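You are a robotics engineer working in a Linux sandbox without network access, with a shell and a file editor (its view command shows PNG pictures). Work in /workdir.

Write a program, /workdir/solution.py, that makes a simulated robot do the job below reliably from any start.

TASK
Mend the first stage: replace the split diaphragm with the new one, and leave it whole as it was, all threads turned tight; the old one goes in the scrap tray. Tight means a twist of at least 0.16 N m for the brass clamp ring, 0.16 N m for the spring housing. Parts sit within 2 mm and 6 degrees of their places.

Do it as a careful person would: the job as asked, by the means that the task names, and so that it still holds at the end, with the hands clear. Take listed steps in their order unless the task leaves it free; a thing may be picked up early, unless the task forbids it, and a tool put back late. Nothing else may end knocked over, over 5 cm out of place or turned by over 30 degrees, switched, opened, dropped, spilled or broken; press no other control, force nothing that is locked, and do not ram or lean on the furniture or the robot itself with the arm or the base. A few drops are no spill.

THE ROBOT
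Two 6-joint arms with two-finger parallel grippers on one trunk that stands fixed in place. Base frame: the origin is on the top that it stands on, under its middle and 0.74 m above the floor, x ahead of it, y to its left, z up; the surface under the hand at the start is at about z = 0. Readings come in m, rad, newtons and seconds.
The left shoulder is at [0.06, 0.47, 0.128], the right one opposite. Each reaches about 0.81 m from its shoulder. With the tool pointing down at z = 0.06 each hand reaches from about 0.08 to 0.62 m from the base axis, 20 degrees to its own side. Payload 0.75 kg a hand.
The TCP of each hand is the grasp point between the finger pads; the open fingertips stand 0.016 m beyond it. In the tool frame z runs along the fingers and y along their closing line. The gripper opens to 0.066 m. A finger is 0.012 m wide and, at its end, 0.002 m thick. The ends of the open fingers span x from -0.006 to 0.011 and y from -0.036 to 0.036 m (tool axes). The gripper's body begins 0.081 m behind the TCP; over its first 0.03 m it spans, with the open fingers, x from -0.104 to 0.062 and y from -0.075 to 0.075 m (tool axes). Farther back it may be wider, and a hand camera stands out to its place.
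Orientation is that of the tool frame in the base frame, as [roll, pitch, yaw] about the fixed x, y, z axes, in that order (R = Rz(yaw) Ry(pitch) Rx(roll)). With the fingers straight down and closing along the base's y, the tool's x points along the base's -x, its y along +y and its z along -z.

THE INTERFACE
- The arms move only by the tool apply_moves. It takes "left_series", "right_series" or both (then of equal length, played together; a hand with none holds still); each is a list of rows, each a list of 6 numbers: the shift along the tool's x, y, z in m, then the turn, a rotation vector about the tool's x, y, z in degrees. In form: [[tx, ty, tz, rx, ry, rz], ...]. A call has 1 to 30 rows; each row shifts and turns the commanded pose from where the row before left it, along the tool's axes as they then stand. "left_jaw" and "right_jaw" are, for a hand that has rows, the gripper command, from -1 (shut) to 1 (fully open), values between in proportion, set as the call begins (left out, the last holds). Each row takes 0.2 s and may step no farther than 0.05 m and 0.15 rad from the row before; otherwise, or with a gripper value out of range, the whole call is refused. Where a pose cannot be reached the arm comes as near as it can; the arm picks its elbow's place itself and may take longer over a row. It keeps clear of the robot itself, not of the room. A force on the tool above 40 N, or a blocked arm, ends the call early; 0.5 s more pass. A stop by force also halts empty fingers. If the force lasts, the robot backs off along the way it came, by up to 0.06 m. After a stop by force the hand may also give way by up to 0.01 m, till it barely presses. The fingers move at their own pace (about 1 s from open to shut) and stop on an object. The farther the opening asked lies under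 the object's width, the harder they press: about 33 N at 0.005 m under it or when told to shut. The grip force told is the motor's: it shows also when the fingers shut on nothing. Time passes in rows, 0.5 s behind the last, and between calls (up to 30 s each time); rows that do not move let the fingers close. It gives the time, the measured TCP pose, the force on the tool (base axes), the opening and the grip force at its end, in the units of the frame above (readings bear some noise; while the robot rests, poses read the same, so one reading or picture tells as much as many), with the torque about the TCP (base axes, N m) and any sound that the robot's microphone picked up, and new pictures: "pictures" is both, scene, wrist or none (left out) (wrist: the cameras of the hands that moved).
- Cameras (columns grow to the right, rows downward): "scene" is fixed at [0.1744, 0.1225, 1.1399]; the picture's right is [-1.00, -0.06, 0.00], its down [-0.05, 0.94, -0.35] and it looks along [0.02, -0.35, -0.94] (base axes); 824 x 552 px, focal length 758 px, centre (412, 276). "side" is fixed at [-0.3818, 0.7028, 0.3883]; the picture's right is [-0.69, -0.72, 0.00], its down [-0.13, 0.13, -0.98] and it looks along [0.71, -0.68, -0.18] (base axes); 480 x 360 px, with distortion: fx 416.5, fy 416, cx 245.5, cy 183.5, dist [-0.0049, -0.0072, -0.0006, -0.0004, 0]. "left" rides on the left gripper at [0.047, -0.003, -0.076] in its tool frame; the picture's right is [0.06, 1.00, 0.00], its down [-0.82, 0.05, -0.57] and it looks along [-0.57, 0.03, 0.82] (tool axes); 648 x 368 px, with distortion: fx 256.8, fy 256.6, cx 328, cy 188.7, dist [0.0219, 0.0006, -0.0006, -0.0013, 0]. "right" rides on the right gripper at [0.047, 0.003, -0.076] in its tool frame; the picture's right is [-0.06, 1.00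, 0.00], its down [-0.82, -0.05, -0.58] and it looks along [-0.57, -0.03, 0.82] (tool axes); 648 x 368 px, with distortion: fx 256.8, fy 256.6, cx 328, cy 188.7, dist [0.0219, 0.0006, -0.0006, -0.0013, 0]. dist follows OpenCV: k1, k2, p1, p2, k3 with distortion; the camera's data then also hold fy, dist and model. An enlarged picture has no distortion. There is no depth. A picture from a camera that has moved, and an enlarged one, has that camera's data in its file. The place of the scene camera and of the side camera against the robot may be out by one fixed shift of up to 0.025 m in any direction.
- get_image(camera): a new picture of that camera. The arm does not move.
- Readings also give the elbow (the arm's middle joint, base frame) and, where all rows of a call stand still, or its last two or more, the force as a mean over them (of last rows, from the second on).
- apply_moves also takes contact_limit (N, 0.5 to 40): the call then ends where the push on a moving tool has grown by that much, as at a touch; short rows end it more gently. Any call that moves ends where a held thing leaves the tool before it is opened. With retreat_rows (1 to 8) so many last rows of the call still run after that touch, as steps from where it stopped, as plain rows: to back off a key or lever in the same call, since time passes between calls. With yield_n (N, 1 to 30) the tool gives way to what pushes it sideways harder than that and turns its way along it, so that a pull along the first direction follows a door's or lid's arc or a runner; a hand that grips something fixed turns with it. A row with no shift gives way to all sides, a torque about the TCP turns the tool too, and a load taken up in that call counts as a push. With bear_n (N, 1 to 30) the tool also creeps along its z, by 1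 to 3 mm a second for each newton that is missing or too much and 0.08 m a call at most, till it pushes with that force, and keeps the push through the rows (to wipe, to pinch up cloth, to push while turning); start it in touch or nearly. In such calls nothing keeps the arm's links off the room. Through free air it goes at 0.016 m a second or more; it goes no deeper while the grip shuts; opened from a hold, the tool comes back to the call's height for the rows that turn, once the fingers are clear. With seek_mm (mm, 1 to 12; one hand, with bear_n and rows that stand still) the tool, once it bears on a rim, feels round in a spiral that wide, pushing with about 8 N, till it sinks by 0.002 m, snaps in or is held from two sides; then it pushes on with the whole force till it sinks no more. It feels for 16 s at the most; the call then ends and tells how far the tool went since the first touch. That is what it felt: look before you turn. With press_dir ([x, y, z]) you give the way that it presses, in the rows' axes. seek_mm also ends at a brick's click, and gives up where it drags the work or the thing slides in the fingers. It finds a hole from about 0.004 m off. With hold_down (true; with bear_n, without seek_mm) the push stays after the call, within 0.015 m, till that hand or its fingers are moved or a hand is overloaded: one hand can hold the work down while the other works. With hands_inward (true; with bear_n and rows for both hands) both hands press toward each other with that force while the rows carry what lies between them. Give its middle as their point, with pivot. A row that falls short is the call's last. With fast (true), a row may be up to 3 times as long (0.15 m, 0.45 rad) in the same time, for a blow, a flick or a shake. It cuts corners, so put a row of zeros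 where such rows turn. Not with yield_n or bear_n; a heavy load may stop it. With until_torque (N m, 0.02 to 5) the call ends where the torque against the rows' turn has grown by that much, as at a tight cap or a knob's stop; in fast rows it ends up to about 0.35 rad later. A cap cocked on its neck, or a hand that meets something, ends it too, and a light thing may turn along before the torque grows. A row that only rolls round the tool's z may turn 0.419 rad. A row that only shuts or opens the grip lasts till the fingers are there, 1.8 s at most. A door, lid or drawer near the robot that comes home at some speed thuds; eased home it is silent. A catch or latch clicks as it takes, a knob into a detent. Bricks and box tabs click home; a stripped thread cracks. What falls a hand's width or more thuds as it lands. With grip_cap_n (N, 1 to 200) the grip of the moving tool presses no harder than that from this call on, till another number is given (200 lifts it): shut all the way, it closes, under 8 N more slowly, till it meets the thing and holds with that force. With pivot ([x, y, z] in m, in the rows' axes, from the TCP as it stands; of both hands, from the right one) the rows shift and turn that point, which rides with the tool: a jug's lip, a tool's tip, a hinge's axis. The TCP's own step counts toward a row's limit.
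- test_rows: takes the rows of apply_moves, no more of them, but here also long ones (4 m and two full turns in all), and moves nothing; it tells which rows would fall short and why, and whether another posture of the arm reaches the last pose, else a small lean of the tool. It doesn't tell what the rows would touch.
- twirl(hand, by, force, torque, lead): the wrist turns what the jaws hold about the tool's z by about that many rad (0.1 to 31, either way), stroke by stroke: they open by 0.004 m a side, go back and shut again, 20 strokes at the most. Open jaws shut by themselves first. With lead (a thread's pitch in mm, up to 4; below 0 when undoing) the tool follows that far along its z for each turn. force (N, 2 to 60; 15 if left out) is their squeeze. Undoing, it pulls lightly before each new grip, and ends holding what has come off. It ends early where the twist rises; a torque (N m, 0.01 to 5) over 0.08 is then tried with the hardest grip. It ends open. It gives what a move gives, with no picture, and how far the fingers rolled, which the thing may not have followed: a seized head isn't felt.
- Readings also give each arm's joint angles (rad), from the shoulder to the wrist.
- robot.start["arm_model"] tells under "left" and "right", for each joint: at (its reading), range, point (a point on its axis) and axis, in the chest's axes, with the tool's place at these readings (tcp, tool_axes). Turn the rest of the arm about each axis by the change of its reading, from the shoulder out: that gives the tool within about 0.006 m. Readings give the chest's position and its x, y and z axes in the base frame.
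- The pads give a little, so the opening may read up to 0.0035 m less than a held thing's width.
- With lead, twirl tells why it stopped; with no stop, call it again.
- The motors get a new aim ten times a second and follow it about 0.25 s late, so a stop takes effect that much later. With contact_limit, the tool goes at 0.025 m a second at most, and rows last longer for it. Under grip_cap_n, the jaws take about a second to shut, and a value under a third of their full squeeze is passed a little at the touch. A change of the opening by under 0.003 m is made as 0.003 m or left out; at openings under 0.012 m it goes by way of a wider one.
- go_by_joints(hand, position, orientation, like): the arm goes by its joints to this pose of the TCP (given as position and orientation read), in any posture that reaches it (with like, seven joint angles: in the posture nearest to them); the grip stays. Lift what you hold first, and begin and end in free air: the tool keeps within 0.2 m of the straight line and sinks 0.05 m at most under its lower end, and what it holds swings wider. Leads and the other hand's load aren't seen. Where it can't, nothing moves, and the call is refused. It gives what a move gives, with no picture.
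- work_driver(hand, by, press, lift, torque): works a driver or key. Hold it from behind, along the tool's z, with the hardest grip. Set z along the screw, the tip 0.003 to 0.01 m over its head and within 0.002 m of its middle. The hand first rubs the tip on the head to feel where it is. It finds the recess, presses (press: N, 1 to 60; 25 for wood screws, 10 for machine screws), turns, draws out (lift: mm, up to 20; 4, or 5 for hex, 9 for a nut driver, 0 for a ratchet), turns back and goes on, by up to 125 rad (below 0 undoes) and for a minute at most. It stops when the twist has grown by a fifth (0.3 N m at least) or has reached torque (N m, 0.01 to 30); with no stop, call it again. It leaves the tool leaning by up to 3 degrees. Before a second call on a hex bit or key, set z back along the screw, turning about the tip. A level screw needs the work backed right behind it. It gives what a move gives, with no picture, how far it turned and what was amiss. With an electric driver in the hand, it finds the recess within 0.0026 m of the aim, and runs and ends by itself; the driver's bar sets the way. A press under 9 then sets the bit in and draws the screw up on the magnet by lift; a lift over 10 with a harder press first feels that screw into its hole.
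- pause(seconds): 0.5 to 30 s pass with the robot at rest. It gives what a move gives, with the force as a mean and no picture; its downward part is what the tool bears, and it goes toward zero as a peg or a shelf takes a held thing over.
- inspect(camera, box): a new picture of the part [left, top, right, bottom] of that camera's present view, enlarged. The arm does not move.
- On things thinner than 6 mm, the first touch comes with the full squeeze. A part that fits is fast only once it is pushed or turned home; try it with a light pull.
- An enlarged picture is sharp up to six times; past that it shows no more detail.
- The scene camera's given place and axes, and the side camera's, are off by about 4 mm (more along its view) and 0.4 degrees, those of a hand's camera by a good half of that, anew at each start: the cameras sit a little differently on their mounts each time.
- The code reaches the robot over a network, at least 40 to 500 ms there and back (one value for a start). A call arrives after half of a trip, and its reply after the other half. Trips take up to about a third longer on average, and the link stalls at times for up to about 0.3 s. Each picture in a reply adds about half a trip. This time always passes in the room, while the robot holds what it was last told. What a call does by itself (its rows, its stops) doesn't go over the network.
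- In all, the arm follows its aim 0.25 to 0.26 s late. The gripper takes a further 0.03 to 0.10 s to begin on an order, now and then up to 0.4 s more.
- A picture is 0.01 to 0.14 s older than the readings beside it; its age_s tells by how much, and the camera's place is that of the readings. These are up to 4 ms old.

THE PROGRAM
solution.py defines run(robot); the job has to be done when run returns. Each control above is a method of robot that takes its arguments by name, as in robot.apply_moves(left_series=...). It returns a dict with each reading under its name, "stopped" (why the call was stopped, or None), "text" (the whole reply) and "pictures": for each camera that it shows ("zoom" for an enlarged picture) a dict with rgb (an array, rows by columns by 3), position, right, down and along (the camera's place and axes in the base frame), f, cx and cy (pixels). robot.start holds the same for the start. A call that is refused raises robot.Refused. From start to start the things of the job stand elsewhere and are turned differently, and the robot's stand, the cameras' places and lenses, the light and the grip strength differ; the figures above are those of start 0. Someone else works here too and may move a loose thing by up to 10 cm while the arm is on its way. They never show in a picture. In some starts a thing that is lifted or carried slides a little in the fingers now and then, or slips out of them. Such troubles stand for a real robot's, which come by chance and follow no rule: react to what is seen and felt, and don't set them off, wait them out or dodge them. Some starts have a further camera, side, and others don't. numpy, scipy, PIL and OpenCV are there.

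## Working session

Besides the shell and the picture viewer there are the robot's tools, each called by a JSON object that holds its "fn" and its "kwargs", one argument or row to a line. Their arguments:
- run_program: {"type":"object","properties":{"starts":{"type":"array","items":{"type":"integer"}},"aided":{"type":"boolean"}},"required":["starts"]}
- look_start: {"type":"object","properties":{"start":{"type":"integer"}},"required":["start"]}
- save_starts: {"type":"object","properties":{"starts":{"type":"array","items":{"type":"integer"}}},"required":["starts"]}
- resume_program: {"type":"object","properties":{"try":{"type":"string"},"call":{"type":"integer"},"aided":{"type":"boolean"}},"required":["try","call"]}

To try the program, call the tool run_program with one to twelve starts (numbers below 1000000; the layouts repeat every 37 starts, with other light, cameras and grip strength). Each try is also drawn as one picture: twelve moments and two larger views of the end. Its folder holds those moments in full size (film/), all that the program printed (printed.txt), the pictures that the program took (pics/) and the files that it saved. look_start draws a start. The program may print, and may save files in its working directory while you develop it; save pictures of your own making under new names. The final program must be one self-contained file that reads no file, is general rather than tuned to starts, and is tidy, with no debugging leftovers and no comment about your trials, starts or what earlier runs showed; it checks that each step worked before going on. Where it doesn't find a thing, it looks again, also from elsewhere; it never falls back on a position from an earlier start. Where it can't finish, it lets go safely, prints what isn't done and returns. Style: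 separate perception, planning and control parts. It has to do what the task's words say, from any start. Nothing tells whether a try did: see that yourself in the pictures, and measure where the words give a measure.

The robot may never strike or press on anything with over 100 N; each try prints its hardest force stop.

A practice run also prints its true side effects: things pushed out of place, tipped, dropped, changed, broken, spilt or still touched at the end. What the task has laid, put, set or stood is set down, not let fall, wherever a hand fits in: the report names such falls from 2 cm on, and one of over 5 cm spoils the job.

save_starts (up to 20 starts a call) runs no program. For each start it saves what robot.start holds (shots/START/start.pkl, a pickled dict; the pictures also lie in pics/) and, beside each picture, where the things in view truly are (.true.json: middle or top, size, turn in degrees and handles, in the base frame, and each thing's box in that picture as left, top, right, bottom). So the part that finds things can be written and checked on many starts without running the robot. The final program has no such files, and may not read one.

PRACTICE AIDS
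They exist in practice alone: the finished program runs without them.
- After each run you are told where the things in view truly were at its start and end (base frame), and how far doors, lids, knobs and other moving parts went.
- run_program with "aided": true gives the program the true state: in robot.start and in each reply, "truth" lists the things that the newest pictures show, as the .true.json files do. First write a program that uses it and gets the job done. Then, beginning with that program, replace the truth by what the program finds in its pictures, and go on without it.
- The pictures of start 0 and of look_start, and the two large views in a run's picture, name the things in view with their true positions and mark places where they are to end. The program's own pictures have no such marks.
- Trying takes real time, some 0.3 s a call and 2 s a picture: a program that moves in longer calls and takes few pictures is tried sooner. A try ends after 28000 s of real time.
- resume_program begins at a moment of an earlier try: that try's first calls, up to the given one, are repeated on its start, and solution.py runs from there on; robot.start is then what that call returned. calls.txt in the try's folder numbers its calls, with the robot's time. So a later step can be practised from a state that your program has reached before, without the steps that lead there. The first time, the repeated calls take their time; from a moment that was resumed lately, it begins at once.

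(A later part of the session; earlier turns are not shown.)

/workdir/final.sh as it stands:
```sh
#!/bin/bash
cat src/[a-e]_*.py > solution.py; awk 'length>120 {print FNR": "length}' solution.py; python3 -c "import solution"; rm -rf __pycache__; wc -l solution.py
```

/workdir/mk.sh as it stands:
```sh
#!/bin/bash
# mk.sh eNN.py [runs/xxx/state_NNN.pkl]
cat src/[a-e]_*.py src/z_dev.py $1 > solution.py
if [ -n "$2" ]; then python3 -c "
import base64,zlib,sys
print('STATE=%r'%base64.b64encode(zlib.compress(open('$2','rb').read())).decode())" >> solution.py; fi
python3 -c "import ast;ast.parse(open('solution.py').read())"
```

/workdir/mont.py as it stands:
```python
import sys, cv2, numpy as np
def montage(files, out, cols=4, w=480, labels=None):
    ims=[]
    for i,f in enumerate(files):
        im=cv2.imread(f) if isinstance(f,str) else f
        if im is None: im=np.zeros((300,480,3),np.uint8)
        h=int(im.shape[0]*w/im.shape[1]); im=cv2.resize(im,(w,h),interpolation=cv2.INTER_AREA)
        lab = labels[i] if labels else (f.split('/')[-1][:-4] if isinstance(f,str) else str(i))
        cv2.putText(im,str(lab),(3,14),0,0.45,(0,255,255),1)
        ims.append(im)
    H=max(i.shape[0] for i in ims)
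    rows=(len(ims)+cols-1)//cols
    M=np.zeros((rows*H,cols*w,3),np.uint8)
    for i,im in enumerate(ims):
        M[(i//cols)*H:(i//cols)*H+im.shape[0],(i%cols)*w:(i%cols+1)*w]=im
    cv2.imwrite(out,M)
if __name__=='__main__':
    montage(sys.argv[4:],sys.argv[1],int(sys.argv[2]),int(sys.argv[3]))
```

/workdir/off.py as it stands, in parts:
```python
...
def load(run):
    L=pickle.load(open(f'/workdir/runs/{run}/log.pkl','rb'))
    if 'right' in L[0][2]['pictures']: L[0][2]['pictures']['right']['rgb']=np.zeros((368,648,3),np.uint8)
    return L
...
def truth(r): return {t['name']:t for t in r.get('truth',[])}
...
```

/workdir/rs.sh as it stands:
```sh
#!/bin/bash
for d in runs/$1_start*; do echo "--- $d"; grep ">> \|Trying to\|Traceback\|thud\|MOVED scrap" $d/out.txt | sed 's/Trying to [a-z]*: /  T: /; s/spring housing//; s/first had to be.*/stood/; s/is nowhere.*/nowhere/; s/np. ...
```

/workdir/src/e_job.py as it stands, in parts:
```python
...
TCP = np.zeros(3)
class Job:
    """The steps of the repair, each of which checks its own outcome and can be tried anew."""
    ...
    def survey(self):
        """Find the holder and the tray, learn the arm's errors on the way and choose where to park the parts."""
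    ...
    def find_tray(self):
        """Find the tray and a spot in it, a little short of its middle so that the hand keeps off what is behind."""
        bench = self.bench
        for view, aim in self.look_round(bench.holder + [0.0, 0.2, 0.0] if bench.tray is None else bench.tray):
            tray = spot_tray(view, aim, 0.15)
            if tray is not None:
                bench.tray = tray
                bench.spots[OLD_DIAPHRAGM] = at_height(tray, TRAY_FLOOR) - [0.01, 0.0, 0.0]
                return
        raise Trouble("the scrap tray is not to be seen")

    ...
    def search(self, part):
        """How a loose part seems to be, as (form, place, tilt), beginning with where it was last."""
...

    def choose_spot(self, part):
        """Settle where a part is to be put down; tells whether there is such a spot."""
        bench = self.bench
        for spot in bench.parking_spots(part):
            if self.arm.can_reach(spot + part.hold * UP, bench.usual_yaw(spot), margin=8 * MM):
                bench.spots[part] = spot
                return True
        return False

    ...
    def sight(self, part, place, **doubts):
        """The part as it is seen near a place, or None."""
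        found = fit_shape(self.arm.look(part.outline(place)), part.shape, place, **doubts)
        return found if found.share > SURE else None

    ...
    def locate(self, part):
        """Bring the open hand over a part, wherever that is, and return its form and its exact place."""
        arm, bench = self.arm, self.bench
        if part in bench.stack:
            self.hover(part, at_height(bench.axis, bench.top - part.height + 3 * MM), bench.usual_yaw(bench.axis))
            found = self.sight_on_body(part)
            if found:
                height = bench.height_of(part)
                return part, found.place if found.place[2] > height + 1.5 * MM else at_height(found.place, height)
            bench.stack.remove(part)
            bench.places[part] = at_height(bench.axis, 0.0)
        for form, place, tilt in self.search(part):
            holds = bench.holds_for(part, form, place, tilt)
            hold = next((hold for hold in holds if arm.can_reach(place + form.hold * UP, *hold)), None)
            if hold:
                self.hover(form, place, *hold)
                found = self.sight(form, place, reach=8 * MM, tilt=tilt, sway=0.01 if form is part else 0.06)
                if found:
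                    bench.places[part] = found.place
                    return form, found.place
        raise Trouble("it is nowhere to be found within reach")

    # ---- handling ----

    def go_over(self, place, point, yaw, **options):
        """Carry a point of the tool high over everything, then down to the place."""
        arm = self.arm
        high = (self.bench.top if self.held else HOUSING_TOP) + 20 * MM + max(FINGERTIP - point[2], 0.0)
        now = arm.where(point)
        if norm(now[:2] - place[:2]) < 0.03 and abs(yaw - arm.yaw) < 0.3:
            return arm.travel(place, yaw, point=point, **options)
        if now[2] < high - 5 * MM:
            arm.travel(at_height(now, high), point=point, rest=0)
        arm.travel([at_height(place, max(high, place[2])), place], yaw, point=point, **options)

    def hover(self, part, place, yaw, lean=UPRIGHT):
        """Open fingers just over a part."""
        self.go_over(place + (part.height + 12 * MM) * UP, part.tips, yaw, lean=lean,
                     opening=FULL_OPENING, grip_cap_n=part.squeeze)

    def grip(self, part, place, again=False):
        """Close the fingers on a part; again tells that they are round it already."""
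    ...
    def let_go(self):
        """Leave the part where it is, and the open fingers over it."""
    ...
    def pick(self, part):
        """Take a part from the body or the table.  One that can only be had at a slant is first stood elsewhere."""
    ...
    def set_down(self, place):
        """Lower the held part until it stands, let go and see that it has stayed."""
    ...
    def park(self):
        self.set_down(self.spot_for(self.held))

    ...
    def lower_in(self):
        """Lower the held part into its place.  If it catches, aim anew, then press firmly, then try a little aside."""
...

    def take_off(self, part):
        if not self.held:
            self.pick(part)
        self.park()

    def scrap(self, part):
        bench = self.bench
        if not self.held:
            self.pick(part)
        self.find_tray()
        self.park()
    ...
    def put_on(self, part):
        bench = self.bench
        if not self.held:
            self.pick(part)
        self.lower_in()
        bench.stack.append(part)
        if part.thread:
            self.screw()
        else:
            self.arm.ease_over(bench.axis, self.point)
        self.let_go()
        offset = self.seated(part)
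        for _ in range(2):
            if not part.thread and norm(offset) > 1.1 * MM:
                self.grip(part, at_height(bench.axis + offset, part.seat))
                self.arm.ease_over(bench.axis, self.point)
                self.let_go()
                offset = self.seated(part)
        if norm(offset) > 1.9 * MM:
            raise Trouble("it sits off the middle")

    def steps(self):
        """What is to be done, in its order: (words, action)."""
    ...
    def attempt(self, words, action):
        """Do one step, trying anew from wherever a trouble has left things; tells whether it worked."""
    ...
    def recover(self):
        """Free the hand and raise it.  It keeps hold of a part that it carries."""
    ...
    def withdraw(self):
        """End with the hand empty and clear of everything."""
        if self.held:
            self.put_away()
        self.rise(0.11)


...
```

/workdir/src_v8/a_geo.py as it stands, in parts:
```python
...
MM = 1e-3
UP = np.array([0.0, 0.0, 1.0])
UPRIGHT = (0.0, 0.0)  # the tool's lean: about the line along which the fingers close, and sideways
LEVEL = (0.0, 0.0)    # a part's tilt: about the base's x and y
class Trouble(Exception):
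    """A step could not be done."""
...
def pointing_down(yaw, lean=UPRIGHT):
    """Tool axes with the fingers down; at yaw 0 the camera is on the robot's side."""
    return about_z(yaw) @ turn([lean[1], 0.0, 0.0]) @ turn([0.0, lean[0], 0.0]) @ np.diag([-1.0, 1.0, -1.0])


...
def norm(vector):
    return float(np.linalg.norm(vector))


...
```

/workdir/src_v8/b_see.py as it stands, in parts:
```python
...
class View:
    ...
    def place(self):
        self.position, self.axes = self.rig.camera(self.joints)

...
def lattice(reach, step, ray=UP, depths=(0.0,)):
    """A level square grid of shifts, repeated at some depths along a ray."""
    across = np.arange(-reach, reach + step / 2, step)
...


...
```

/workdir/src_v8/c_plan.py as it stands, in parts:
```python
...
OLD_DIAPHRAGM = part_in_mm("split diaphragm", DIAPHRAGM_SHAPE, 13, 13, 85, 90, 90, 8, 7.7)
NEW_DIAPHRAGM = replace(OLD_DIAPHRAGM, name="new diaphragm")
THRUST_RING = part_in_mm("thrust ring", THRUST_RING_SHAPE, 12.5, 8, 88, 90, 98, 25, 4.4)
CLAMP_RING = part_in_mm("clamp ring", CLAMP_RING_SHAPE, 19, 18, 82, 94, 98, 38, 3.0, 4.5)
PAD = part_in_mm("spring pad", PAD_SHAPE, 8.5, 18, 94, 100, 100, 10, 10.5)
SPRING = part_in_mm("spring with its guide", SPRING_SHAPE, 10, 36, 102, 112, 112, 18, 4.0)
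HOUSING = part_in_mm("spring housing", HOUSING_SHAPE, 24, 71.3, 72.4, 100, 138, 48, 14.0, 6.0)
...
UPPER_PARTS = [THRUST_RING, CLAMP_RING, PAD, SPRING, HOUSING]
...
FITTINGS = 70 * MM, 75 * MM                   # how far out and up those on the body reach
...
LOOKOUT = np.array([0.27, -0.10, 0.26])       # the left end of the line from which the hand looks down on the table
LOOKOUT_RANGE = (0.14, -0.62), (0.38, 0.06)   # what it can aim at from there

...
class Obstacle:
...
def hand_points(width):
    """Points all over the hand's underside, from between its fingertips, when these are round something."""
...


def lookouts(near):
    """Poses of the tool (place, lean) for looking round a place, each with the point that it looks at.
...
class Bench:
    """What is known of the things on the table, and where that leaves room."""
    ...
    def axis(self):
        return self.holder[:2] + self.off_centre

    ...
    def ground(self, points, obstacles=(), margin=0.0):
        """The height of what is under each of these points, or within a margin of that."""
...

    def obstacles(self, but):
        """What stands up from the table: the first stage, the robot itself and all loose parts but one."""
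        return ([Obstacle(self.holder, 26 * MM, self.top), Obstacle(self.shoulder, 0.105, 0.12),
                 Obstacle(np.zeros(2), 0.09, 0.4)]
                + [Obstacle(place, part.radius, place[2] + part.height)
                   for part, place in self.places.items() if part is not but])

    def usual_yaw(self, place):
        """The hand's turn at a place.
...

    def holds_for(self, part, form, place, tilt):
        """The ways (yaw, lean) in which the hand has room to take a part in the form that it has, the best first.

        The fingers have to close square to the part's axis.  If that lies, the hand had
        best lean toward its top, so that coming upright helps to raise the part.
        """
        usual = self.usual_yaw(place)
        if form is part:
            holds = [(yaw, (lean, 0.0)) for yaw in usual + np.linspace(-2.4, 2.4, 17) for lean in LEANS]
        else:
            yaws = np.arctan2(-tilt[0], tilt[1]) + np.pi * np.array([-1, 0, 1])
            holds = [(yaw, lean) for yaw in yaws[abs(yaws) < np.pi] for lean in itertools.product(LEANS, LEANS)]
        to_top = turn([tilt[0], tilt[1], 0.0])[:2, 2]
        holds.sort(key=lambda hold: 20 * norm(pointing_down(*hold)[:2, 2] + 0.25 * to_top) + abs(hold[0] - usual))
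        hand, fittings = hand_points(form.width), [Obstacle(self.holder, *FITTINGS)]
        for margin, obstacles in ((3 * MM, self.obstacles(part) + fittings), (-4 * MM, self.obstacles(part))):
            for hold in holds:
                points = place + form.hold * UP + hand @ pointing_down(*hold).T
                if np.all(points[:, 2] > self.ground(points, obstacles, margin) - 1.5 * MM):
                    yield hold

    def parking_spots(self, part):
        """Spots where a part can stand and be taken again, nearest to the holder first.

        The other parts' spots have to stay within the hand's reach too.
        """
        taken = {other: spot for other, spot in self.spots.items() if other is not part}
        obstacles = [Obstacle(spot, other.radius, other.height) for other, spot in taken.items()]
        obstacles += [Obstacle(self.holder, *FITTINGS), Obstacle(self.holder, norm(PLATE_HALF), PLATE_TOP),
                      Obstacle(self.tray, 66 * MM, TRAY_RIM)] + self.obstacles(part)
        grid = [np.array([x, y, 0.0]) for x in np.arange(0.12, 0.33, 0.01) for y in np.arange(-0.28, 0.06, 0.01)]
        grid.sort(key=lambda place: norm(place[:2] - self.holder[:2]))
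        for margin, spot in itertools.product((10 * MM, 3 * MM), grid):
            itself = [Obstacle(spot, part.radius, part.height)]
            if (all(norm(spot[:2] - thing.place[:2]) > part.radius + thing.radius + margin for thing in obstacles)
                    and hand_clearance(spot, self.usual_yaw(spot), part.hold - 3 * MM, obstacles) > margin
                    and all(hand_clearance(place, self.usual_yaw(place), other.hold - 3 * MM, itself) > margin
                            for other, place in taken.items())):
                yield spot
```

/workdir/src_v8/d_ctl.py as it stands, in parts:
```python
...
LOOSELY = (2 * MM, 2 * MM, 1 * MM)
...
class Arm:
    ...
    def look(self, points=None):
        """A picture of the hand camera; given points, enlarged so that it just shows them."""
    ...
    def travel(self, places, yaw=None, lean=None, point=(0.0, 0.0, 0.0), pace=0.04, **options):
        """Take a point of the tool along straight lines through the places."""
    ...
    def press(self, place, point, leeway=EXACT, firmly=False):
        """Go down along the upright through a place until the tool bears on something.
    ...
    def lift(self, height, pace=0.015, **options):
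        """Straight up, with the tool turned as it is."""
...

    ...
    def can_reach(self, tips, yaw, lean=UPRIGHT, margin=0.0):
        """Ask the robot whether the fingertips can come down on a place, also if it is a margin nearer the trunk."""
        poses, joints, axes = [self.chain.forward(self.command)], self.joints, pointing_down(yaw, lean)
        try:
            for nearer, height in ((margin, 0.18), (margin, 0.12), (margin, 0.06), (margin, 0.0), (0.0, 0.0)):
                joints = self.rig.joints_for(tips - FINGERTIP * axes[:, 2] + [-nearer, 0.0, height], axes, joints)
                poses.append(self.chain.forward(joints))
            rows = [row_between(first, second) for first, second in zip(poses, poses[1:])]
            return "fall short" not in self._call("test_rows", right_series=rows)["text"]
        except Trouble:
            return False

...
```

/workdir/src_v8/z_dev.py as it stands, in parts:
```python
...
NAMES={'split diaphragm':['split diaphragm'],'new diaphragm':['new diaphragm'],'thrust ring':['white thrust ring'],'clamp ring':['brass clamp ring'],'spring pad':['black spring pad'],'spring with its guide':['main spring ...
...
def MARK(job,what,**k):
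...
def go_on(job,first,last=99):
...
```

```bash
cd /workdir && cat > e32.py <<'E'
def main(r):
    job=Job(r); r.job=job; job.survey(); b=job.bench; a=job.arm
    print('spots',{p.name:(s*1e3).round().tolist() for p,s in b.spots.items()})
    a.travel([0.27,-0.3,0.2],0.0,UPRIGHT)
    res=[]; cache={}
    def first(part,form,p):
        n=0
        for h in b.holds_for(part,form,p,LEVEL):
            n+=1; key=(tuple(p.round(4)),form.hold,round(h[0],3),h[1])
            if key not in cache: cache[key]=a.can_reach(p+form.hold*UP,*h)
            if cache[key]: return (round(h[0],2),h[1][0])
            if n>=25: break
        return None if n else 'geo'
    for i,part in enumerate(UPPER_PARTS):
        b.stack=[NEW_DIAPHRAGM]+UPPER_PARTS[:i]
        for ang in np.arange(0,2*np.pi,np.pi/6)+0.1*i:
            b.places={q:b.spots[q] for q in UPPER_PARTS[i:]+[OLD_DIAPHRAGM]}
            p=b.spots[part]+0.068*np.array([np.cos(ang),np.sin(ang),0])
            if b.ground(p[None],b.obstacles(part),part.radius+0.004)[0]>0: continue
            one=first(part,part,p); two=None
            if not isinstance(one,tuple):
                b.places={}; two=first(part,part,p)
            print('case',part.name[:10].replace(' ','_'),(p[:2]*1e3).round().tolist(),one,two)
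            res.append((part.name,p,one,two))
    pickle.dump((res,cache,b.holder,b.tray,{p.name:s for p,s in b.spots.items()}),open('res.pkl','wb'))
E
./mk.sh e32.py
```

```text
(no output)
```

{"fn": "run_program", "kwargs": {
  "starts": [27,111,112,116,122,126],
  "aided": true
}}

```text
start 27: the program ran to its end; ended at 133 s after 241 calls; force stops 0; side effects: none; picture: runs/051_start27/film.png
truly, at the start (base frame, m): first stage body middle [0.267, -0.33, 0.045], turned -97.0 degrees; new diaphragm middle [0.275, -0.491, 0.023], turned -123.0 degrees; spring housing middle [0.267, -0.33, 0.108], turned -97.0 degrees; reducer scrap top [0.303, -0.131, 0.004], turned -84.0 degrees; first stage leaflet middle [0.509, -0.264, 0.133], turned -96.0 degrees; orange towel middle [0.247, 0.31, 0.019], its own corners [[0.218, 0.262, 0.003], [0.162, 0.346, 0.003], [0.197, 0.359, 0.04], [0.371, 0.226, 0.003]], 36% lying open; new part board middle [0.272, -0.489, 0.009], turned -123.0 degrees; scrap tray middle [0.303, -0.131, 0.011], turned -84.0 degrees
truly, at the end (base frame, m): first stage body middle [0.267, -0.33, 0.045], turned -97.0 degrees; new diaphragm middle [0.275, -0.491, 0.023], turned -123.0 degrees; spring housing middle [0.267, -0.33, 0.108], turned -97.0 degrees; reducer scrap top [0.303, -0.131, 0.004], turned -84.0 degrees; first stage leaflet middle [0.509, -0.264, 0.133], turned -96.0 degrees; scrap tray middle [0.303, -0.131, 0.011], turned -84.0 degrees; new part board middle [0.272, -0.489, 0.009], turned -123.0 degrees; orange towel middle [0.247, 0.31, 0.019], its own corners [[0.218, 0.262, 0.003], [0.162, 0.346, 0.003], [0.197, 0.359, 0.04], [0.371, 0.226, 0.003]], 36% lying open

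start 111: the program ran to its end; ended at 98 s after 316 calls; force stops 0; side effects: none; picture: runs/051_start111/film.png
truly, at the start (base frame, m): first stage body middle [0.273, -0.318, 0.045], turned -115.0 degrees; new diaphragm middle [0.281, -0.492, 0.023], turned -112.0 degrees; spring housing middle [0.273, -0.318, 0.108], turned -115.0 degrees; reducer scrap top [0.303, -0.118, 0.004], turned -102.0 degrees; first stage leaflet middle [0.485, -0.27, 0.133], turned -87.0 degrees; new part board middle [0.278, -0.49, 0.009], turned -112.0 degrees; orange towel middle [0.248, 0.31, 0.019], its own corners [[0.218, 0.262, 0.003], [0.162, 0.346, 0.003], [0.197, 0.359, 0.04], [0.371, 0.225, 0.003]], 36% lying open; scrap tray middle [0.303, -0.118, 0.011], turned -102.0 degrees
truly, at the end (base frame, m): first stage body middle [0.273, -0.318, 0.045], turned -115.0 degrees; new diaphragm middle [0.281, -0.492, 0.023], turned -112.0 degrees; spring housing middle [0.273, -0.318, 0.108], turned -115.0 degrees; reducer scrap top [0.303, -0.118, 0.004], turned -102.0 degrees; first stage leaflet middle [0.485, -0.27, 0.133], turned -87.0 degrees; new part board middle [0.278, -0.49, 0.009], turned -112.0 degrees; scrap tray middle [0.303, -0.118, 0.011], turned -102.0 degrees; orange towel middle [0.248, 0.31, 0.019], its own corners [[0.218, 0.262, 0.003], [0.162, 0.346, 0.003], [0.197, 0.359, 0.04], [0.371, 0.225, 0.003]], 36% lying open

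start 112: the program ran to its end; ended at 33 s after 179 calls; force stops 0; side effects: none; picture: runs/051_start112/film.png
truly, at the start (base frame, m): first stage body middle [0.291, -0.349, 0.045], turned -81.0 degrees; new diaphragm middle [0.314, -0.533, 0.023], turned -89.0 degrees; spring housing middle [0.291, -0.349, 0.108], turned -81.0 degrees; reducer scrap top [0.319, -0.114, 0.004], turned -79.0 degrees; orange towel middle [0.248, 0.31, 0.019], its own corners [[0.218, 0.262, 0.003], [0.162, 0.346, 0.003], [0.197, 0.359, 0.04], [0.371, 0.225, 0.003]], 36% lying open; first stage leaflet middle [0.508, -0.289, 0.133], turned -93.0 degrees; new part board middle [0.31, -0.533, 0.009], turned -89.0 degrees; scrap tray middle [0.319, -0.114, 0.011], turned -79.0 degrees
truly, at the end (base frame, m): first stage body middle [0.291, -0.349, 0.045], turned -81.0 degrees; new diaphragm middle [0.314, -0.533, 0.023], turned -89.0 degrees; spring housing middle [0.291, -0.349, 0.108], turned -81.0 degrees; reducer scrap top [0.319, -0.114, 0.004], turned -79.0 degrees; first stage leaflet middle [0.508, -0.289, 0.133], turned -93.0 degrees; scrap tray middle [0.319, -0.114, 0.011], turned -79.0 degrees; new part board middle [0.31, -0.533, 0.009], turned -89.0 degrees; orange towel middle [0.248, 0.31, 0.019], its own corners [[0.218, 0.262, 0.003], [0.162, 0.346, 0.003], [0.197, 0.359, 0.04], [0.371, 0.225, 0.003]], 36% lying open

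start 116: the program ran to its end; ended at 61 s after 163 calls; force stops 0; side effects: none; picture: runs/051_start116/film.png
truly, at the start (base frame, m): first stage body middle [0.283, -0.334, 0.045], turned -102.0 degrees; new diaphragm middle [0.271, -0.535, 0.023], turned -109.0 degrees; spring housing middle [0.283, -0.334, 0.108], turned -102.0 degrees; reducer scrap top [0.32, -0.135, 0.004], turned -82.0 degrees; first stage leaflet middle [0.493, -0.335, 0.133], turned -91.0 degrees; orange towel middle [0.247, 0.31, 0.019], its own corners [[0.218, 0.262, 0.003], [0.162, 0.346, 0.003], [0.197, 0.359, 0.04], [0.371, 0.226, 0.003]], 36% lying open; scrap tray middle [0.32, -0.135, 0.011], turned -82.0 degrees; new part board middle [0.268, -0.534, 0.009], turned -109.0 degrees
truly, at the end (base frame, m): first stage body middle [0.283, -0.334, 0.045], turned -102.0 degrees; new diaphragm middle [0.271, -0.535, 0.023], turned -109.0 degrees; spring housing middle [0.283, -0.334, 0.108], turned -102.0 degrees; reducer scrap top [0.32, -0.135, 0.004], turned -82.0 degrees; first stage leaflet middle [0.493, -0.335, 0.133], turned -91.0 degrees; scrap tray middle [0.32, -0.135, 0.011], turned -82.0 degrees; new part board middle [0.268, -0.534, 0.009], turned -109.0 degrees; orange towel middle [0.247, 0.31, 0.019], its own corners [[0.218, 0.262, 0.003], [0.162, 0.346, 0.003], [0.197, 0.359, 0.04], [0.371, 0.226, 0.003]], 36% lying open

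start 122: the program ran to its end; ended at 54 s after 297 calls; force stops 0; side effects: none; picture: runs/051_start122/film.png
truly, at the start (base frame, m): first stage body middle [0.265, -0.334, 0.045], turned -99.0 degrees; new diaphragm middle [0.295, -0.504, 0.023], turned -87.0 degrees; spring housing middle [0.265, -0.334, 0.108], turned -99.0 degrees; reducer scrap top [0.304, -0.104, 0.004], turned -90.0 degrees; first stage leaflet middle [0.479, -0.359, 0.133], turned -88.0 degrees; new part board middle [0.291, -0.504, 0.009], turned -87.0 degrees; orange towel middle [0.247, 0.31, 0.019], its own corners [[0.218, 0.262, 0.003], [0.162, 0.346, 0.003], [0.197, 0.359, 0.04], [0.371, 0.226, 0.003]], 36% lying open; scrap tray middle [0.304, -0.104, 0.011], turned -90.0 degrees
truly, at the end (base frame, m): first stage body middle [0.265, -0.334, 0.045], turned -99.0 degrees; new diaphragm middle [0.295, -0.504, 0.023], turned -87.0 degrees; spring housing middle [0.265, -0.334, 0.108], turned -99.0 degrees; reducer scrap top [0.304, -0.104, 0.004], turned -90.0 degrees; first stage leaflet middle [0.479, -0.359, 0.133], turned -88.0 degrees; scrap tray middle [0.304, -0.104, 0.011], turned -90.0 degrees; new part board middle [0.291, -0.504, 0.009], turned -87.0 degrees; orange towel middle [0.247, 0.31, 0.019], its own corners [[0.218, 0.262, 0.003], [0.162, 0.346, 0.003], [0.197, 0.359, 0.04], [0.371, 0.226, 0.003]], 36% lying open

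start 126: the program ran to its end; ended at 75 s after 248 calls; force stops 0; side effects: none; picture: runs/051_start126/film.png
truly, at the start (base frame, m): first stage body middle [0.289, -0.329, 0.045], turned -80.0 degrees; new diaphragm middle [0.249, -0.497, 0.023], turned -67.0 degrees; spring housing middle [0.289, -0.329, 0.108], turned -80.0 degrees; reducer scrap top [0.35, -0.104, 0.004], turned -92.0 degrees; orange towel middle [0.248, 0.31, 0.019], its own corners [[0.218, 0.262, 0.003], [0.162, 0.346, 0.003], [0.197, 0.359, 0.04], [0.371, 0.225, 0.003]], 36% lying open; first stage leaflet middle [0.499, -0.407, 0.133], turned -84.0 degrees; new part board middle [0.245, -0.498, 0.009], turned -67.0 degrees; scrap tray middle [0.35, -0.104, 0.011], turned -92.0 degrees
truly, at the end (base frame, m): first stage body middle [0.289, -0.329, 0.045], turned -80.0 degrees; new diaphragm middle [0.249, -0.497, 0.023], turned -67.0 degrees; spring housing middle [0.289, -0.329, 0.108], turned -80.0 degrees; reducer scrap top [0.35, -0.104, 0.004], turned -92.0 degrees; first stage leaflet middle [0.499, -0.407, 0.133], turned -84.0 degrees; new part board middle [0.245, -0.498, 0.009], turned -67.0 degrees; scrap tray middle [0.35, -0.104, 0.011], turned -92.0 degrees; orange towel middle [0.248, 0.31, 0.019], its own corners [[0.218, 0.262, 0.003], [0.162, 0.346, 0.003], [0.197, 0.359, 0.04], [0.371, 0.225, 0.003]], 36% lying open
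```

```bash
cd /workdir; for d in runs/051_*; do echo "$d $(grep spots $d/out.txt)"; echo "  cases $(grep -c '^case' $d/out.txt)"; grep '^case' $d/out.txt | grep -E "\] (None|geo)" | sed 's/np.float64//g' | cut -c6-; grep Traceback -A8 $d/out.txt; done
```

```text
runs/051_start111 spots {'split diaphragm': [292.0, -110.0, 4.0], 'spring with its guide': [120.0, -270.0, 0.0], 'thrust ring': [130.0, -220.0, 0.0], 'spring pad': [150.0, -180.0, 0.0], 'clamp ring': [170.0, -140.0, 0.0], 'spring housing': [180.0, -70.0, 0.0]}
  cases 49
thrust_rin [71.0, -186.0] None None
thrust_rin [62.0, -220.0] None None
clamp_ring [130.0, -85.0] geo ((-0.41), 0.25)
spring_wit [70.0, -224.0] None None
spring_wit [54.0, -255.0] None None
runs/051_start112 spots {'split diaphragm': [323.0, -125.0, 4.0], 'spring with its guide': [160.0, -270.0, 0.0], 'thrust ring': [180.0, -230.0, 0.0], 'spring pad': [250.0, -180.0, 0.0], 'clamp ring': [170.0, -170.0, 0.0], 'spring housing': [170.0, -90.0, 0.0]}
  cases 47
runs/051_start116 spots {'split diaphragm': [321.0, -136.0, 4.0], 'spring with its guide': [150.0, -260.0, 0.0], 'thrust ring': [170.0, -220.0, 0.0], 'spring pad': [210.0, -170.0, 0.0], 'clamp ring': [200.0, -110.0, 0.0], 'spring housing': [260.0, -50.0, 0.0]}
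  cases 48
runs/051_start122 spots {'split diaphragm': [301.0, -112.0, 4.0], 'spring with its guide': [120.0, -280.0, 0.0], 'thrust ring': [130.0, -230.0, 0.0], 'spring pad': [160.0, -190.0, 0.0], 'clamp ring': [200.0, -160.0, 0.0], 'spring housing': [180.0, -80.0, 0.0]}
  cases 49
thrust_rin [71.0, -196.0] None None
thrust_rin [62.0, -230.0] None None
spring_wit [70.0, -234.0] None None
spring_wit [54.0, -265.0] None None
runs/051_start126 spots {'split diaphragm': [341.0, -100.0, 4.0], 'spring with its guide': [140.0, -280.0, 0.0], 'thrust ring': [160.0, -230.0, 0.0], 'spring pad': [260.0, -170.0, 0.0], 'clamp ring': [180.0, -180.0, 0.0], 'spring housing': [220.0, -100.0, 0.0]}
  cases 47
runs/051_start27 spots {'split diaphragm': [295.0, -130.0, 4.0], 'spring with its guide': [120.0, -260.0, 0.0], 'thrust ring': [140.0, -200.0, 0.0], 'spring pad': [190.0, -160.0, 0.0], 'clamp ring': [170.0, -100.0, 0.0], 'spring housing': [240.0, -40.0, 0.0]}
  cases 45
clamp_ring [130.0, -45.0] geo ((-0.09), 0.45)
spring_wit [70.0, -214.0] None None
spring_wit [54.0, -245.0] None None
```

```bash
cd /workdir && cat e28.py; cat rs.sh; cat e31.py | head -40; cat > t30.py <<'E'
from off import *
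res,cache,holder,tray,spots=pickle.load(open('runs/051_start111/res.pkl','rb'))
for name,p,one,two in res:
    if p[0]<0.11:
        print(name[:10],(p[:2]*1e3).round(),[(float(k[2]),k[3][0],v) for k,v in cache.items() if k[0]==tuple(p.round(4))][-4:], sum(k[0]==tuple(p.round(4)) for k in cache))
L=pickle.load(open('runs/051_start111/log.pkl','rb'))
import collections,re
c=collections.Counter(re.sub(r'[-\d.]+','#',r['text'])[:260] for n,k,r in L if n=='test_rows')
for t,n in c.most_common(6): print(n,t)
E
python3 t30.py
```

```text
def tru(r,part):
    r.get_image(camera='scene'); r.get_image(camera='right'); t=r.truth[NAMES[part.name][0]]; return t['centre'],t['tilt']
def topple(job,rng,box):
    arm,bench=job.arm,job.bench
    job.pick(HOUSING)
    while True:
        p=np.array([rng.uniform(*box[0]),rng.uniform(*box[1]),0.075]); yaw=rng.uniform(-1.0,2.4); lean=(rng.choice([-.8,.8]),0.0)
        pts=p+hand_points(0.05)@pointing_down(yaw,lean).T
        if np.all(pts[:,2]>bench.ground(pts,bench.obstacles(HOUSING)+[Obstacle(bench.holder,*FITTINGS)],0.01)+0.005) and arm.can_reach(p,yaw,lean): break
    job.go_over(p,HOUSING.tips,yaw,lean=lean); arm.set_jaws(FULL_OPENING); job.held=None; arm.lift(0.1); job.arm.robot.pause(seconds=4)
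    bench.places[HOUSING]=at_height(p,0.0)
def shove(job,rng,part):
    arm,bench=job.arm,job.bench; home=bench.places[part]
    for k in range(300):
        p=np.array([rng.uniform(.07,.16),rng.uniform(-.3,.02),0.0])
        if norm(p-home)>0.12 or any(norm(p[:2]-o.place[:2])<o.radius+part.radius+0.012 for o in bench.obstacles(part)): continue
        if arm.can_reach(p+part.hold*UP,bench.usual_yaw(p)): continue
        there=next((h for h in bench.holds_for(part,part,p,LEVEL) if arm.can_reach(p+part.hold*UP,*h)),None)
        here=there and next((h for h in bench.holds_for(part,part,home,LEVEL) if h[1]==there[1] and arm.can_reach(home+part.hold*UP,*h)),None)
        if here: break
    else: print('>> no shove'); return False
    print('>> shove',p,there,here)
    job.hover(part,home,*here); job.grip(part,job.sight(part,home).place); arm.lift(0.012,pace=0.004)
    job.go_over(p+0.01*UP,job.point,there[0],lean=there[1]); arm.press(p-0.004*UP,job.point,LOOSELY); job.let_go(); job.go_over(np.array([0.25,-0.2,0.2]),TCP,0.5,lean=UPRIGHT)
    return True
def again(job,part,tag):
    r=job.arm.robot; before=tru(r,part); n=r.n; MARK(job,'again',part=part)
    ok=job.attempt(tag,partial(job.take_off,part)); print('>>',tag,part.name,n,before,'->',ok,r.n-n,tru(r,part)); return ok
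_put=Job.put_away
def put_away(job):
    r=job.arm.robot; p=job.held; print('>> hang',(job.arm.where(p.tips)*1e3).round(),np.degrees(job.arm.tilt).round(),round(job.arm.opening*1e3,1),tru(r,p)); _put(job); print('>> put',tru(r,p))
Job.put_away=put_away
def main(r):
    job=Job(r); r.job=job; job.stage=0; arm=job.arm; bench=job.bench
    seed=int(abs(r.start['right_position'][0])*1e4+abs(r.start['right_position'][2])*1e5); rng=np.random.default_rng(seed+5)
    job.survey(); job.stage=1; job.take_off(HOUSING)
    if seed%3:
        for k in range(3):
            topple(job,rng,((.12,.2),(-.22,.02)))
            if not again(job,HOUSING,'topple'): return
    else:
        for part in (HOUSING,SPRING,PAD):
            if part is not HOUSING: job.take_off(part)
            if shove(job,rng,part) and not again(job,part,'shoved'): return
#!/bin/bash
for d in runs/$1_start*; do echo "--- $d"; grep ">> \|Trying to\|Traceback\|thud\|MOVED scrap" $d/out.txt | sed 's/Trying to [a-z]*: /  T: /; s/spring housing//; s/first had to be.*/stood/; s/is nowhere.*/nowhere/; s/np.float64//g; s/\(\.[0-9][0-9][0-9]\)[0-9]*/\1/g' | uniq -c | cut -c5-125; done
def tru(r,part):
    r.get_image(camera='right'); t=r.truth[NAMES[part.name][0]]; b=r.truth['first stage body']['centre']
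    return [round((t['centre'][0]-b[0])*1e3),round((t['centre'][1]-b[1])*1e3),round(t['foot_top_z'][0]*1e3)],t['tilt']
_pick=Job.pick; DONE=set(); RNG=None
def pick(job,part):
    _pick(job,part); arm=job.arm
    if part in DONE or RNG.random()<0.35: DONE.add(part); return
    DONE.add(part); dz=RNG.choice([-0.006,0.0,0.005]); side=RNG.choice([0.0,0.0,0.004])
    arm.travel(arm.where(job.point)+[-side,side,dz],point=job.point); z=arm.where(job.point)[2]; w=arm.gripped
    arm.set_jaws(w+0.004); arm.set_jaws(0.0); arm.set_jaws(0.0); arm.gripped=w
    print('>> drop',part.name,'#',arm.robot.n,'from',round(z*1e3),'side',side,'w',round(arm.opening*1e3),tru(arm.robot,part))
    arm.relax()
Job.pick=pick
def main(r):
    global RNG
    RNG=np.random.default_rng(int(abs(r.start['right_position'][0])*1e4+abs(r.start['right_position'][2])*1e5))
    import builtins; globals()['TRIES']=4
    job=Job(r); r.job=job; go_on(job,0,6)
thrust rin [  96. -161.] [(0.855, -0.25, False), (0.555, -0.25, False), (0.255, -0.25, False), (-0.345, 0.25, True)] 11
thrust rin [  71. -186.] [(-0.268, 0.25, False), (3.332, 0.25, False), (3.332, -0.25, False), (0.332, 0.25, False)] 26
thrust rin [  62. -220.] [(1.863, -0.25, False), (2.163, -0.25, False), (0.963, 0.25, False), (0.963, -0.25, False)] 25
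thrust rin [  71. -254.] [(2.119, 0.25, False), (2.419, 0.25, False), (2.719, 0.25, False), (2.719, -0.25, True)] 15
clamp ring [ 108. -112.] [(1.737, -0.7, True)] 1
clamp ring [ 102. -147.] [(0.841, -0.25, False), (2.041, -0.25, False), (0.541, -0.25, False), (2.341, -0.25, True)] 10
spring pad [ 105. -129.] [(2.04, -0.45, True)] 1
spring pad [  86. -158.] [(2.089, -0.25, False), (0.589, -0.25, False), (0.289, -0.25, False), (-0.611, 0.25, True)] 9
spring pad [  83. -194.] [(0.887, -0.25, False), (2.087, -0.25, False), (0.587, -0.25, False), (2.387, -0.25, True)] 21
spring pad [  99. -225.] [(1.713, -0.25, False), (1.113, 0.25, False), (2.013, 0.25, False), (2.013, -0.25, True)] 15
spring wit [ 100. -205.] [(1.121, 0.25, False), (1.121, -0.25, False), (1.721, -0.25, False), (0.821, 0.25, True)] 22
spring wit [  70. -224.] [(1.83, -0.25, False), (0.93, 0.25, False), (0.93, -0.25, False), (2.13, 0.25, False)] 25
spring wit [  54. -255.] [(0.7, 0.25, False), (2.5, 0.25, False), (2.8, 0.25, False), (2.8, -0.25, False)] 25
spring wit [  55. -290.] [(1.598, 0.7, False), (1.298, 0.7, False), (1.898, 0.7, False), (0.998, 0.7, True)] 13
spring wit [  74. -320.] [(1.479, 0.45, False), (1.479, 0.7, False), (1.179, 0.7, True)] 3
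spring wit [ 105. -336.] [(1.247, 0.7, True)] 1
202 right hand would fall short: row #, #, #, #, # (row #: the arm would meet the robot's body; short by # m and # rad; no clear posture reaches the last pose from here; it does with the tool turned by [#, #, #] rad about the base axes)
50 every row is in reach
32 right hand would fall short: row #, #, #, #, # (row #: joint # at its end (# is at the shoulder); short by # m and # rad; no clear posture reaches the last pose from here; it does with the tool turned by [#, #, #] rad about the base axes)
7 right hand would fall short: row #, #, #, # (row #: the arm would meet the robot's body; short by # m and # rad; no clear posture reaches the last pose from here; it does with the tool turned by [#, #, #] rad about the base axes)
6 right hand would fall short: row #, #, #, #, # (row #: the arm would meet the robot's body; short by # m and # rad; no clear posture reaches the last pose from here)
2 right hand would fall short: row #, # (row #: the arm would meet the robot's body; short by # m and # rad; another posture of the arm reaches the last pose)
```

```bash
cd /workdir && cat sub.py && python3 - <<'E'
def sub(p,old,new):
    s=open(p).read(); assert s.count(old)==1,(s.count(old),old); open(p,'w').write(s.replace(old,new))
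P='src/c_plan.py'; J='src/e_job.py'
sub(P,"LOOKOUT_RANGE = (0.14, -0.62), (0.38, 0.06)","LOOKOUT_RANGE = (0.11, -0.62), (0.38, 0.06)")
sub(P,'''    def obstacles(self, but):
        """What stands up from the table: the first stage, the robot itself and all loose parts but one."""''',
'''    def obstacles(self, *but):
        """What stands up from the table: the first stage, the robot itself and all loose parts but these."""''')
sub(P,"for part, place in self.places.items() if part is not but])","for part, place in self.places.items() if part not in but])")
sub(P,'''    def holds_for(self, part, form, place, tilt):
        """The ways (yaw, lean) in which the hand has room to take a part in the form that it has, the best first.

        The fingers have to close square to the part's axis.  If that lies, the hand had
        best lean toward its top, so that coming upright helps to raise the part.
        """''','''    def holds_for(self, part, form, place, tilt, without=None):
        """The ways (yaw, lean) in which the hand has room to take a part in the form that it has, the best first.

        The fingers have to close square to the part's axis.  If that lies, the hand had
        best lean toward its top, so that coming upright helps to raise the part.  One of
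        the other parts may be left out of the reckoning.
        """''')
sub(P,'''        hand, fittings = hand_points(form.width), [Obstacle(self.holder, *FITTINGS)]
        for margin, obstacles in ((3 * MM, self.obstacles(part) + fittings), (-4 * MM, self.obstacles(part))):
            for hold in holds:
                points = place + form.hold * UP + hand @ pointing_down(*hold).T
                if np.all(points[:, 2] > self.ground(points, obstacles, margin) - 1.5 * MM):
                    yield hold

    def parking_spots(self, part):
        """Spots where a part can stand and be taken again, nearest to the holder first.

        The other parts' spots have to stay within the hand's reach too.
        """''','''        hand, standing, free = hand_points(form.width), self.obstacles(part, without), []
        for margin, obstacles in ((3 * MM, standing + [Obstacle(self.holder, *FITTINGS)]), (-4 * MM, standing)):
            for hold in holds:
                points = place + form.hold * UP + hand @ pointing_down(*hold).T
                if hold not in free and np.all(points[:, 2] > self.ground(points, obstacles, margin) - 1.5 * MM):
                    free.append(hold)
        return free

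    def parking_spots(self, part, away_from=None):
        """Spots where a part can stand and be taken again: first those nearest the holder, or farthest from a place.

        The other parts' spots have to stay within the hand's reach too.
        """''')
sub(P,"grid.sort(key=lambda place: norm(place[:2] - self.holder[:2]))",
      "grid.sort(key=lambda place: norm(place[:2] - self.holder[:2]) if away_from is None else -norm(place - away_from))")
sub(J,'''    def choose_spot(self, part):''','''    def choose_spot(self, part, away_from=None):''')
sub(J,"for spot in bench.parking_spots(part):","for spot in bench.parking_spots(part, away_from):")
sub(J,'''        for form, place, tilt in self.search(part):
            holds = bench.holds_for(part, form, place, tilt)
            hold = next((hold for hold in holds if arm.can_reach(place + form.hold * UP, *hold)), None)
            if hold:
                self.hover(form, place, *hold)
                found = self.sight(form, place, reach=8 * MM, tilt=tilt, sway=0.01 if form is part else 0.06)
                if found:
                    bench.places[part] = found.place
                    return form, found.place
        raise Trouble("it is nowhere to be found within reach")
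''','''        for form, place, tilt in self.search(part):
            hold = self.first_in_reach(form, place, bench.holds_for(part, form, place, tilt))
            if hold:
                self.hover(form, place, *hold)
                found = self.sight(form, place, reach=8 * MM, tilt=tilt, sway=0.01 if form is part else 0.06)
                if found:
                    bench.places[part] = found.place
                    return form, found.place
            elif place is not bench.places.get(part):
                self.make_room(part, form, place, tilt)
        raise Trouble("it is nowhere to be found within reach")

    def first_in_reach(self, form, place, holds):
        return next((hold for hold in holds if self.arm.can_reach(place + form.hold * UP, *hold)), None)

    def make_room(self, part, form, place, tilt):
        """If another part keeps the hand from this one, stand that as far off as may be."""
        bench = self.bench
        in_vain = bench.holds_for(part, form, place, tilt)
        for other in [other for other in UPPER_PARTS if other is not part and other in bench.places]:
            gained = [hold for hold in bench.holds_for(part, form, place, tilt, other) if hold not in in_vain]
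            if self.first_in_reach(form, place, gained):
                bench.places[part], stands = place, bench.places[other]
                if self.first_in_reach(other, stands, bench.holds_for(other, other, stands, LEVEL)):
                    self.choose_spot(other, away_from=place)
                    self.take_off(other)
                    raise Trouble(f"the {other.name} first had to be stood out of the way")
''')
sub(J,'''        """Bring the open hand over a part, wherever that is, and return its form and its exact place."""
        arm, bench = self.arm, self.bench
''','''        """Bring the open hand over a part, wherever that is, and return its form and its exact place."""
        bench = self.bench
''')
sub(J,'''    def take_off(self, part):
        if not self.held:
            self.pick(part)
        self.park()

    def scrap(self, part):
        bench = self.bench
        if not self.held:
            self.pick(part)
''','''    def fetch(self, part):
        """Get a part into the hand, which may still hold it, or another one, from the last attempt."""
        if self.held not in (None, part):
            self.park()
        if not self.held:
            self.pick(part)

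    def take_off(self, part):
        self.fetch(part)
        self.park()

    def scrap(self, part):
        bench = self.bench
        self.fetch(part)
''')
sub(J,'''        bench = self.bench
        if not self.held:
            self.pick(part)
        self.lower_in()
''','''        bench = self.bench
        self.fetch(part)
        self.lower_in()
''')
sub(J,'''            raise Trouble("it sits off the middle")
''','''            raise Trouble("it sits off the middle")
        bench.spots.pop(part, None)
''')
E
awk 'length>120 {print FILENAME": "FNR": "length}' src/[a-e]_*.py
cat > t31.py <<'E'
from off import *
import time
for run,ring in (('051_start27',[0.159,-0.023]),('051_start27',[0.130,-0.045]),('051_start111',[0.130,-0.085])):
    res,cache,holder,tray,spots=pickle.load(open(f'runs/{run}/res.pkl','rb'))
    PARTS={p.name:p for p in [OLD_DIAPHRAGM]+UPPER_PARTS}
    b=Bench(np.array([0.06,-0.47,0.1])); b.holder=holder; b.tray=tray; b.stack=[NEW_DIAPHRAGM,THRUST_RING]
    b.spots={PARTS[n]:s for n,s in spots.items() if n!='thrust ring'}; b.places=dict(b.spots); p=np.r_[ring,0]; b.places[CLAMP_RING]=p
    t=time.time(); h0=b.holds_for(CLAMP_RING,CLAMP_RING,p,LEVEL); dt=time.time()-t
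    h1=b.holds_for(CLAMP_RING,CLAMP_RING,p,LEVEL,HOUSING); own=b.holds_for(HOUSING,HOUSING,b.places[HOUSING],LEVEL)
    s=list(itertools.islice(b.parking_spots(HOUSING,p),3)); b.places[HOUSING]=s[0]
    print(run,ring,len(h0),len(h1),'own',len(own),own[:1],'spots',s,'after',len(b.holds_for(CLAMP_RING,CLAMP_RING,p,LEVEL)),round(dt,2))
E
python3 t31.py
```

```text
def sub(path,a,b,cnt=1):
    s=open(path).read(); assert a in s,(path,a); open(path,'w').write(s.replace(a,b,cnt))
def between(path,a,b,new):
    s=open(path).read(); i=s.index(a); j=s.index(b,i+1); open(path,'w').write(s[:i]+new+s[j:])
src/c_plan.py: 205: 121
051_start27 [0.159, -0.023] 2 20 own 113 [(np.float64(1.5707963267948966), (0.0, 0.0))] spots [array([0.32, 0.05, 0.  ]), array([0.32, 0.04, 0.  ]), array([0.32, 0.03, 0.  ])] after 20 0.08
051_start27 [0.13, -0.045] 0 7 own 112 [(np.float64(1.5707963267948966), (0.0, 0.0))] spots [array([0.32, 0.05, 0.  ]), array([0.32, 0.04, 0.  ]), array([0.32, 0.03, 0.  ])] after 7 0.09
051_start111 [0.13, -0.085] 0 15 own 68 [(np.float64(1.2793395323170296), (0.0, 0.0))] spots [array([0.32, 0.05, 0.  ]), array([0.32, 0.04, 0.  ]), array([0.31, 0.05, 0.  ])] after 15 0.09
```

```bash
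cd /workdir && python3 - <<'E'
from sub import sub
sub('src/c_plan.py',"""        grid.sort(key=lambda place: norm(place[:2] - self.holder[:2]) if away_from is None else -norm(place - away_from))
""","""        grid.sort(key=lambda spot: norm(spot[:2] - self.holder[:2]) if away_from is None else -norm(spot - away_from))
""")
E
awk 'length>120 {print FILENAME": "FNR": "length}' src/[a-e]_*.py
cat > e33.py <<'E'
def tru(r,part):
    r.get_image(camera='scene'); r.get_image(camera='right'); t=r.truth[NAMES[part.name][0]]; return t['centre'],t['tilt']
def hem_in(job,rng,part):
    arm,bench=job.arm,job.bench; home=bench.places[part]; old=dict(bench.places)
    for k in range(3000):
        bench.places=dict(old)
        p=np.array([rng.uniform(.10,.18),rng.uniform(-.16,0.0),0.0]); a=rng.uniform(-1.2,1.2); q=p+rng.uniform(.045,.09)*np.array([np.cos(a),np.sin(a),0])
        if any(norm(x[:2]-o.place[:2])<o.radius+rad+0.012 for x,rad in((p,part.radius),(q,HOUSING.radius)) for o in bench.obstacles(part,HOUSING)): continue
        if norm(p-old[HOUSING])<0.05 or bench.ground(q[None],[],0.03)[0]>0: continue
        free=bench.holds_for(part,part,p,LEVEL)
        if not free: continue
        bench.places[HOUSING]=q; bench.places[part]=p
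        if bench.holds_for(part,part,p,LEVEL): continue
        own=bench.holds_for(HOUSING,HOUSING,q,LEVEL)
        if not own or own[0]!=(bench.usual_yaw(q),UPRIGHT) or not arm.can_reach(q+HOUSING.hold*UP,*own[0],margin=.008): continue
        bench.places=dict(old)
        there=job.first_in_reach(part,p,free)
        here=there and job.first_in_reach(part,home,[h for h in bench.holds_for(part,part,home,LEVEL) if h[1]==there[1]])
        if here: break
    else: print('>> no case'); bench.places=old; return False
    print('>> case',part.name,p,q,there,here)
    job.hover(part,home,*here); job.grip(part,job.sight(part,home).place); arm.lift(0.012,pace=0.004)
    job.go_over(p+0.01*UP,job.point,there[0],lean=there[1]); arm.press(p-0.004*UP,job.point,LOOSELY); job.let_go(); bench.places[part]=p
    job.pick(HOUSING); job.set_down(q); bench.spots[HOUSING]=q; bench.places[part]=home
    job.go_over(np.array([0.25,-0.2,0.2]),TCP,0.5,lean=UPRIGHT)
    return True
def main(r):
    job=Job(r); r.job=job; job.stage=0; arm=job.arm; bench=job.bench
    if abs(r.truth['first stage body']['centre'][1]+0.33)<0.001 and abs(r.truth['first stage body']['yaw']+97)<1.5: return go_on(job,0)
    seed=int(abs(r.start['right_position'][0])*1e4+abs(r.start['right_position'][2])*1e5); rng=np.random.default_rng(seed+5)
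    job.survey(); job.stage=1
    bad=[]
    for y in np.arange(-0.62,0.07,0.085):
        for place,lean,aim in lookouts(np.array([0.11,y,0])):
            if norm(aim[:2]-[0.11,y])<1e-6:
                try: job.go_over(place,TCP,0.0,lean=lean); arm.look(aim+lattice(.13,.13)*[.6,1,1])
                except Trouble as t: bad.append((place.round(2).tolist(),str(t)[:40])); job.recover()
    print('>> lookouts out of reach',bad)
    job.take_off(HOUSING); job.take_off(SPRING); job.take_off(PAD)
    part=[SPRING,PAD][seed%2]
    if hem_in(job,rng,part):
        before=tru(r,part); n=r.n; MARK(job,'again',part=part)
        ok=job.attempt('hemmed',partial(job.take_off,part)); print('>>',part.name,n,before,'->',ok,r.n-n,tru(r,part),tru(r,HOUSING))
        for p in (PAD,SPRING,HOUSING): print('>> put on',p.name,job.attempt('fit',partial(job.put_on,p)))
        job.withdraw()
E
./mk.sh e33.py
```

```text
(no output)
```

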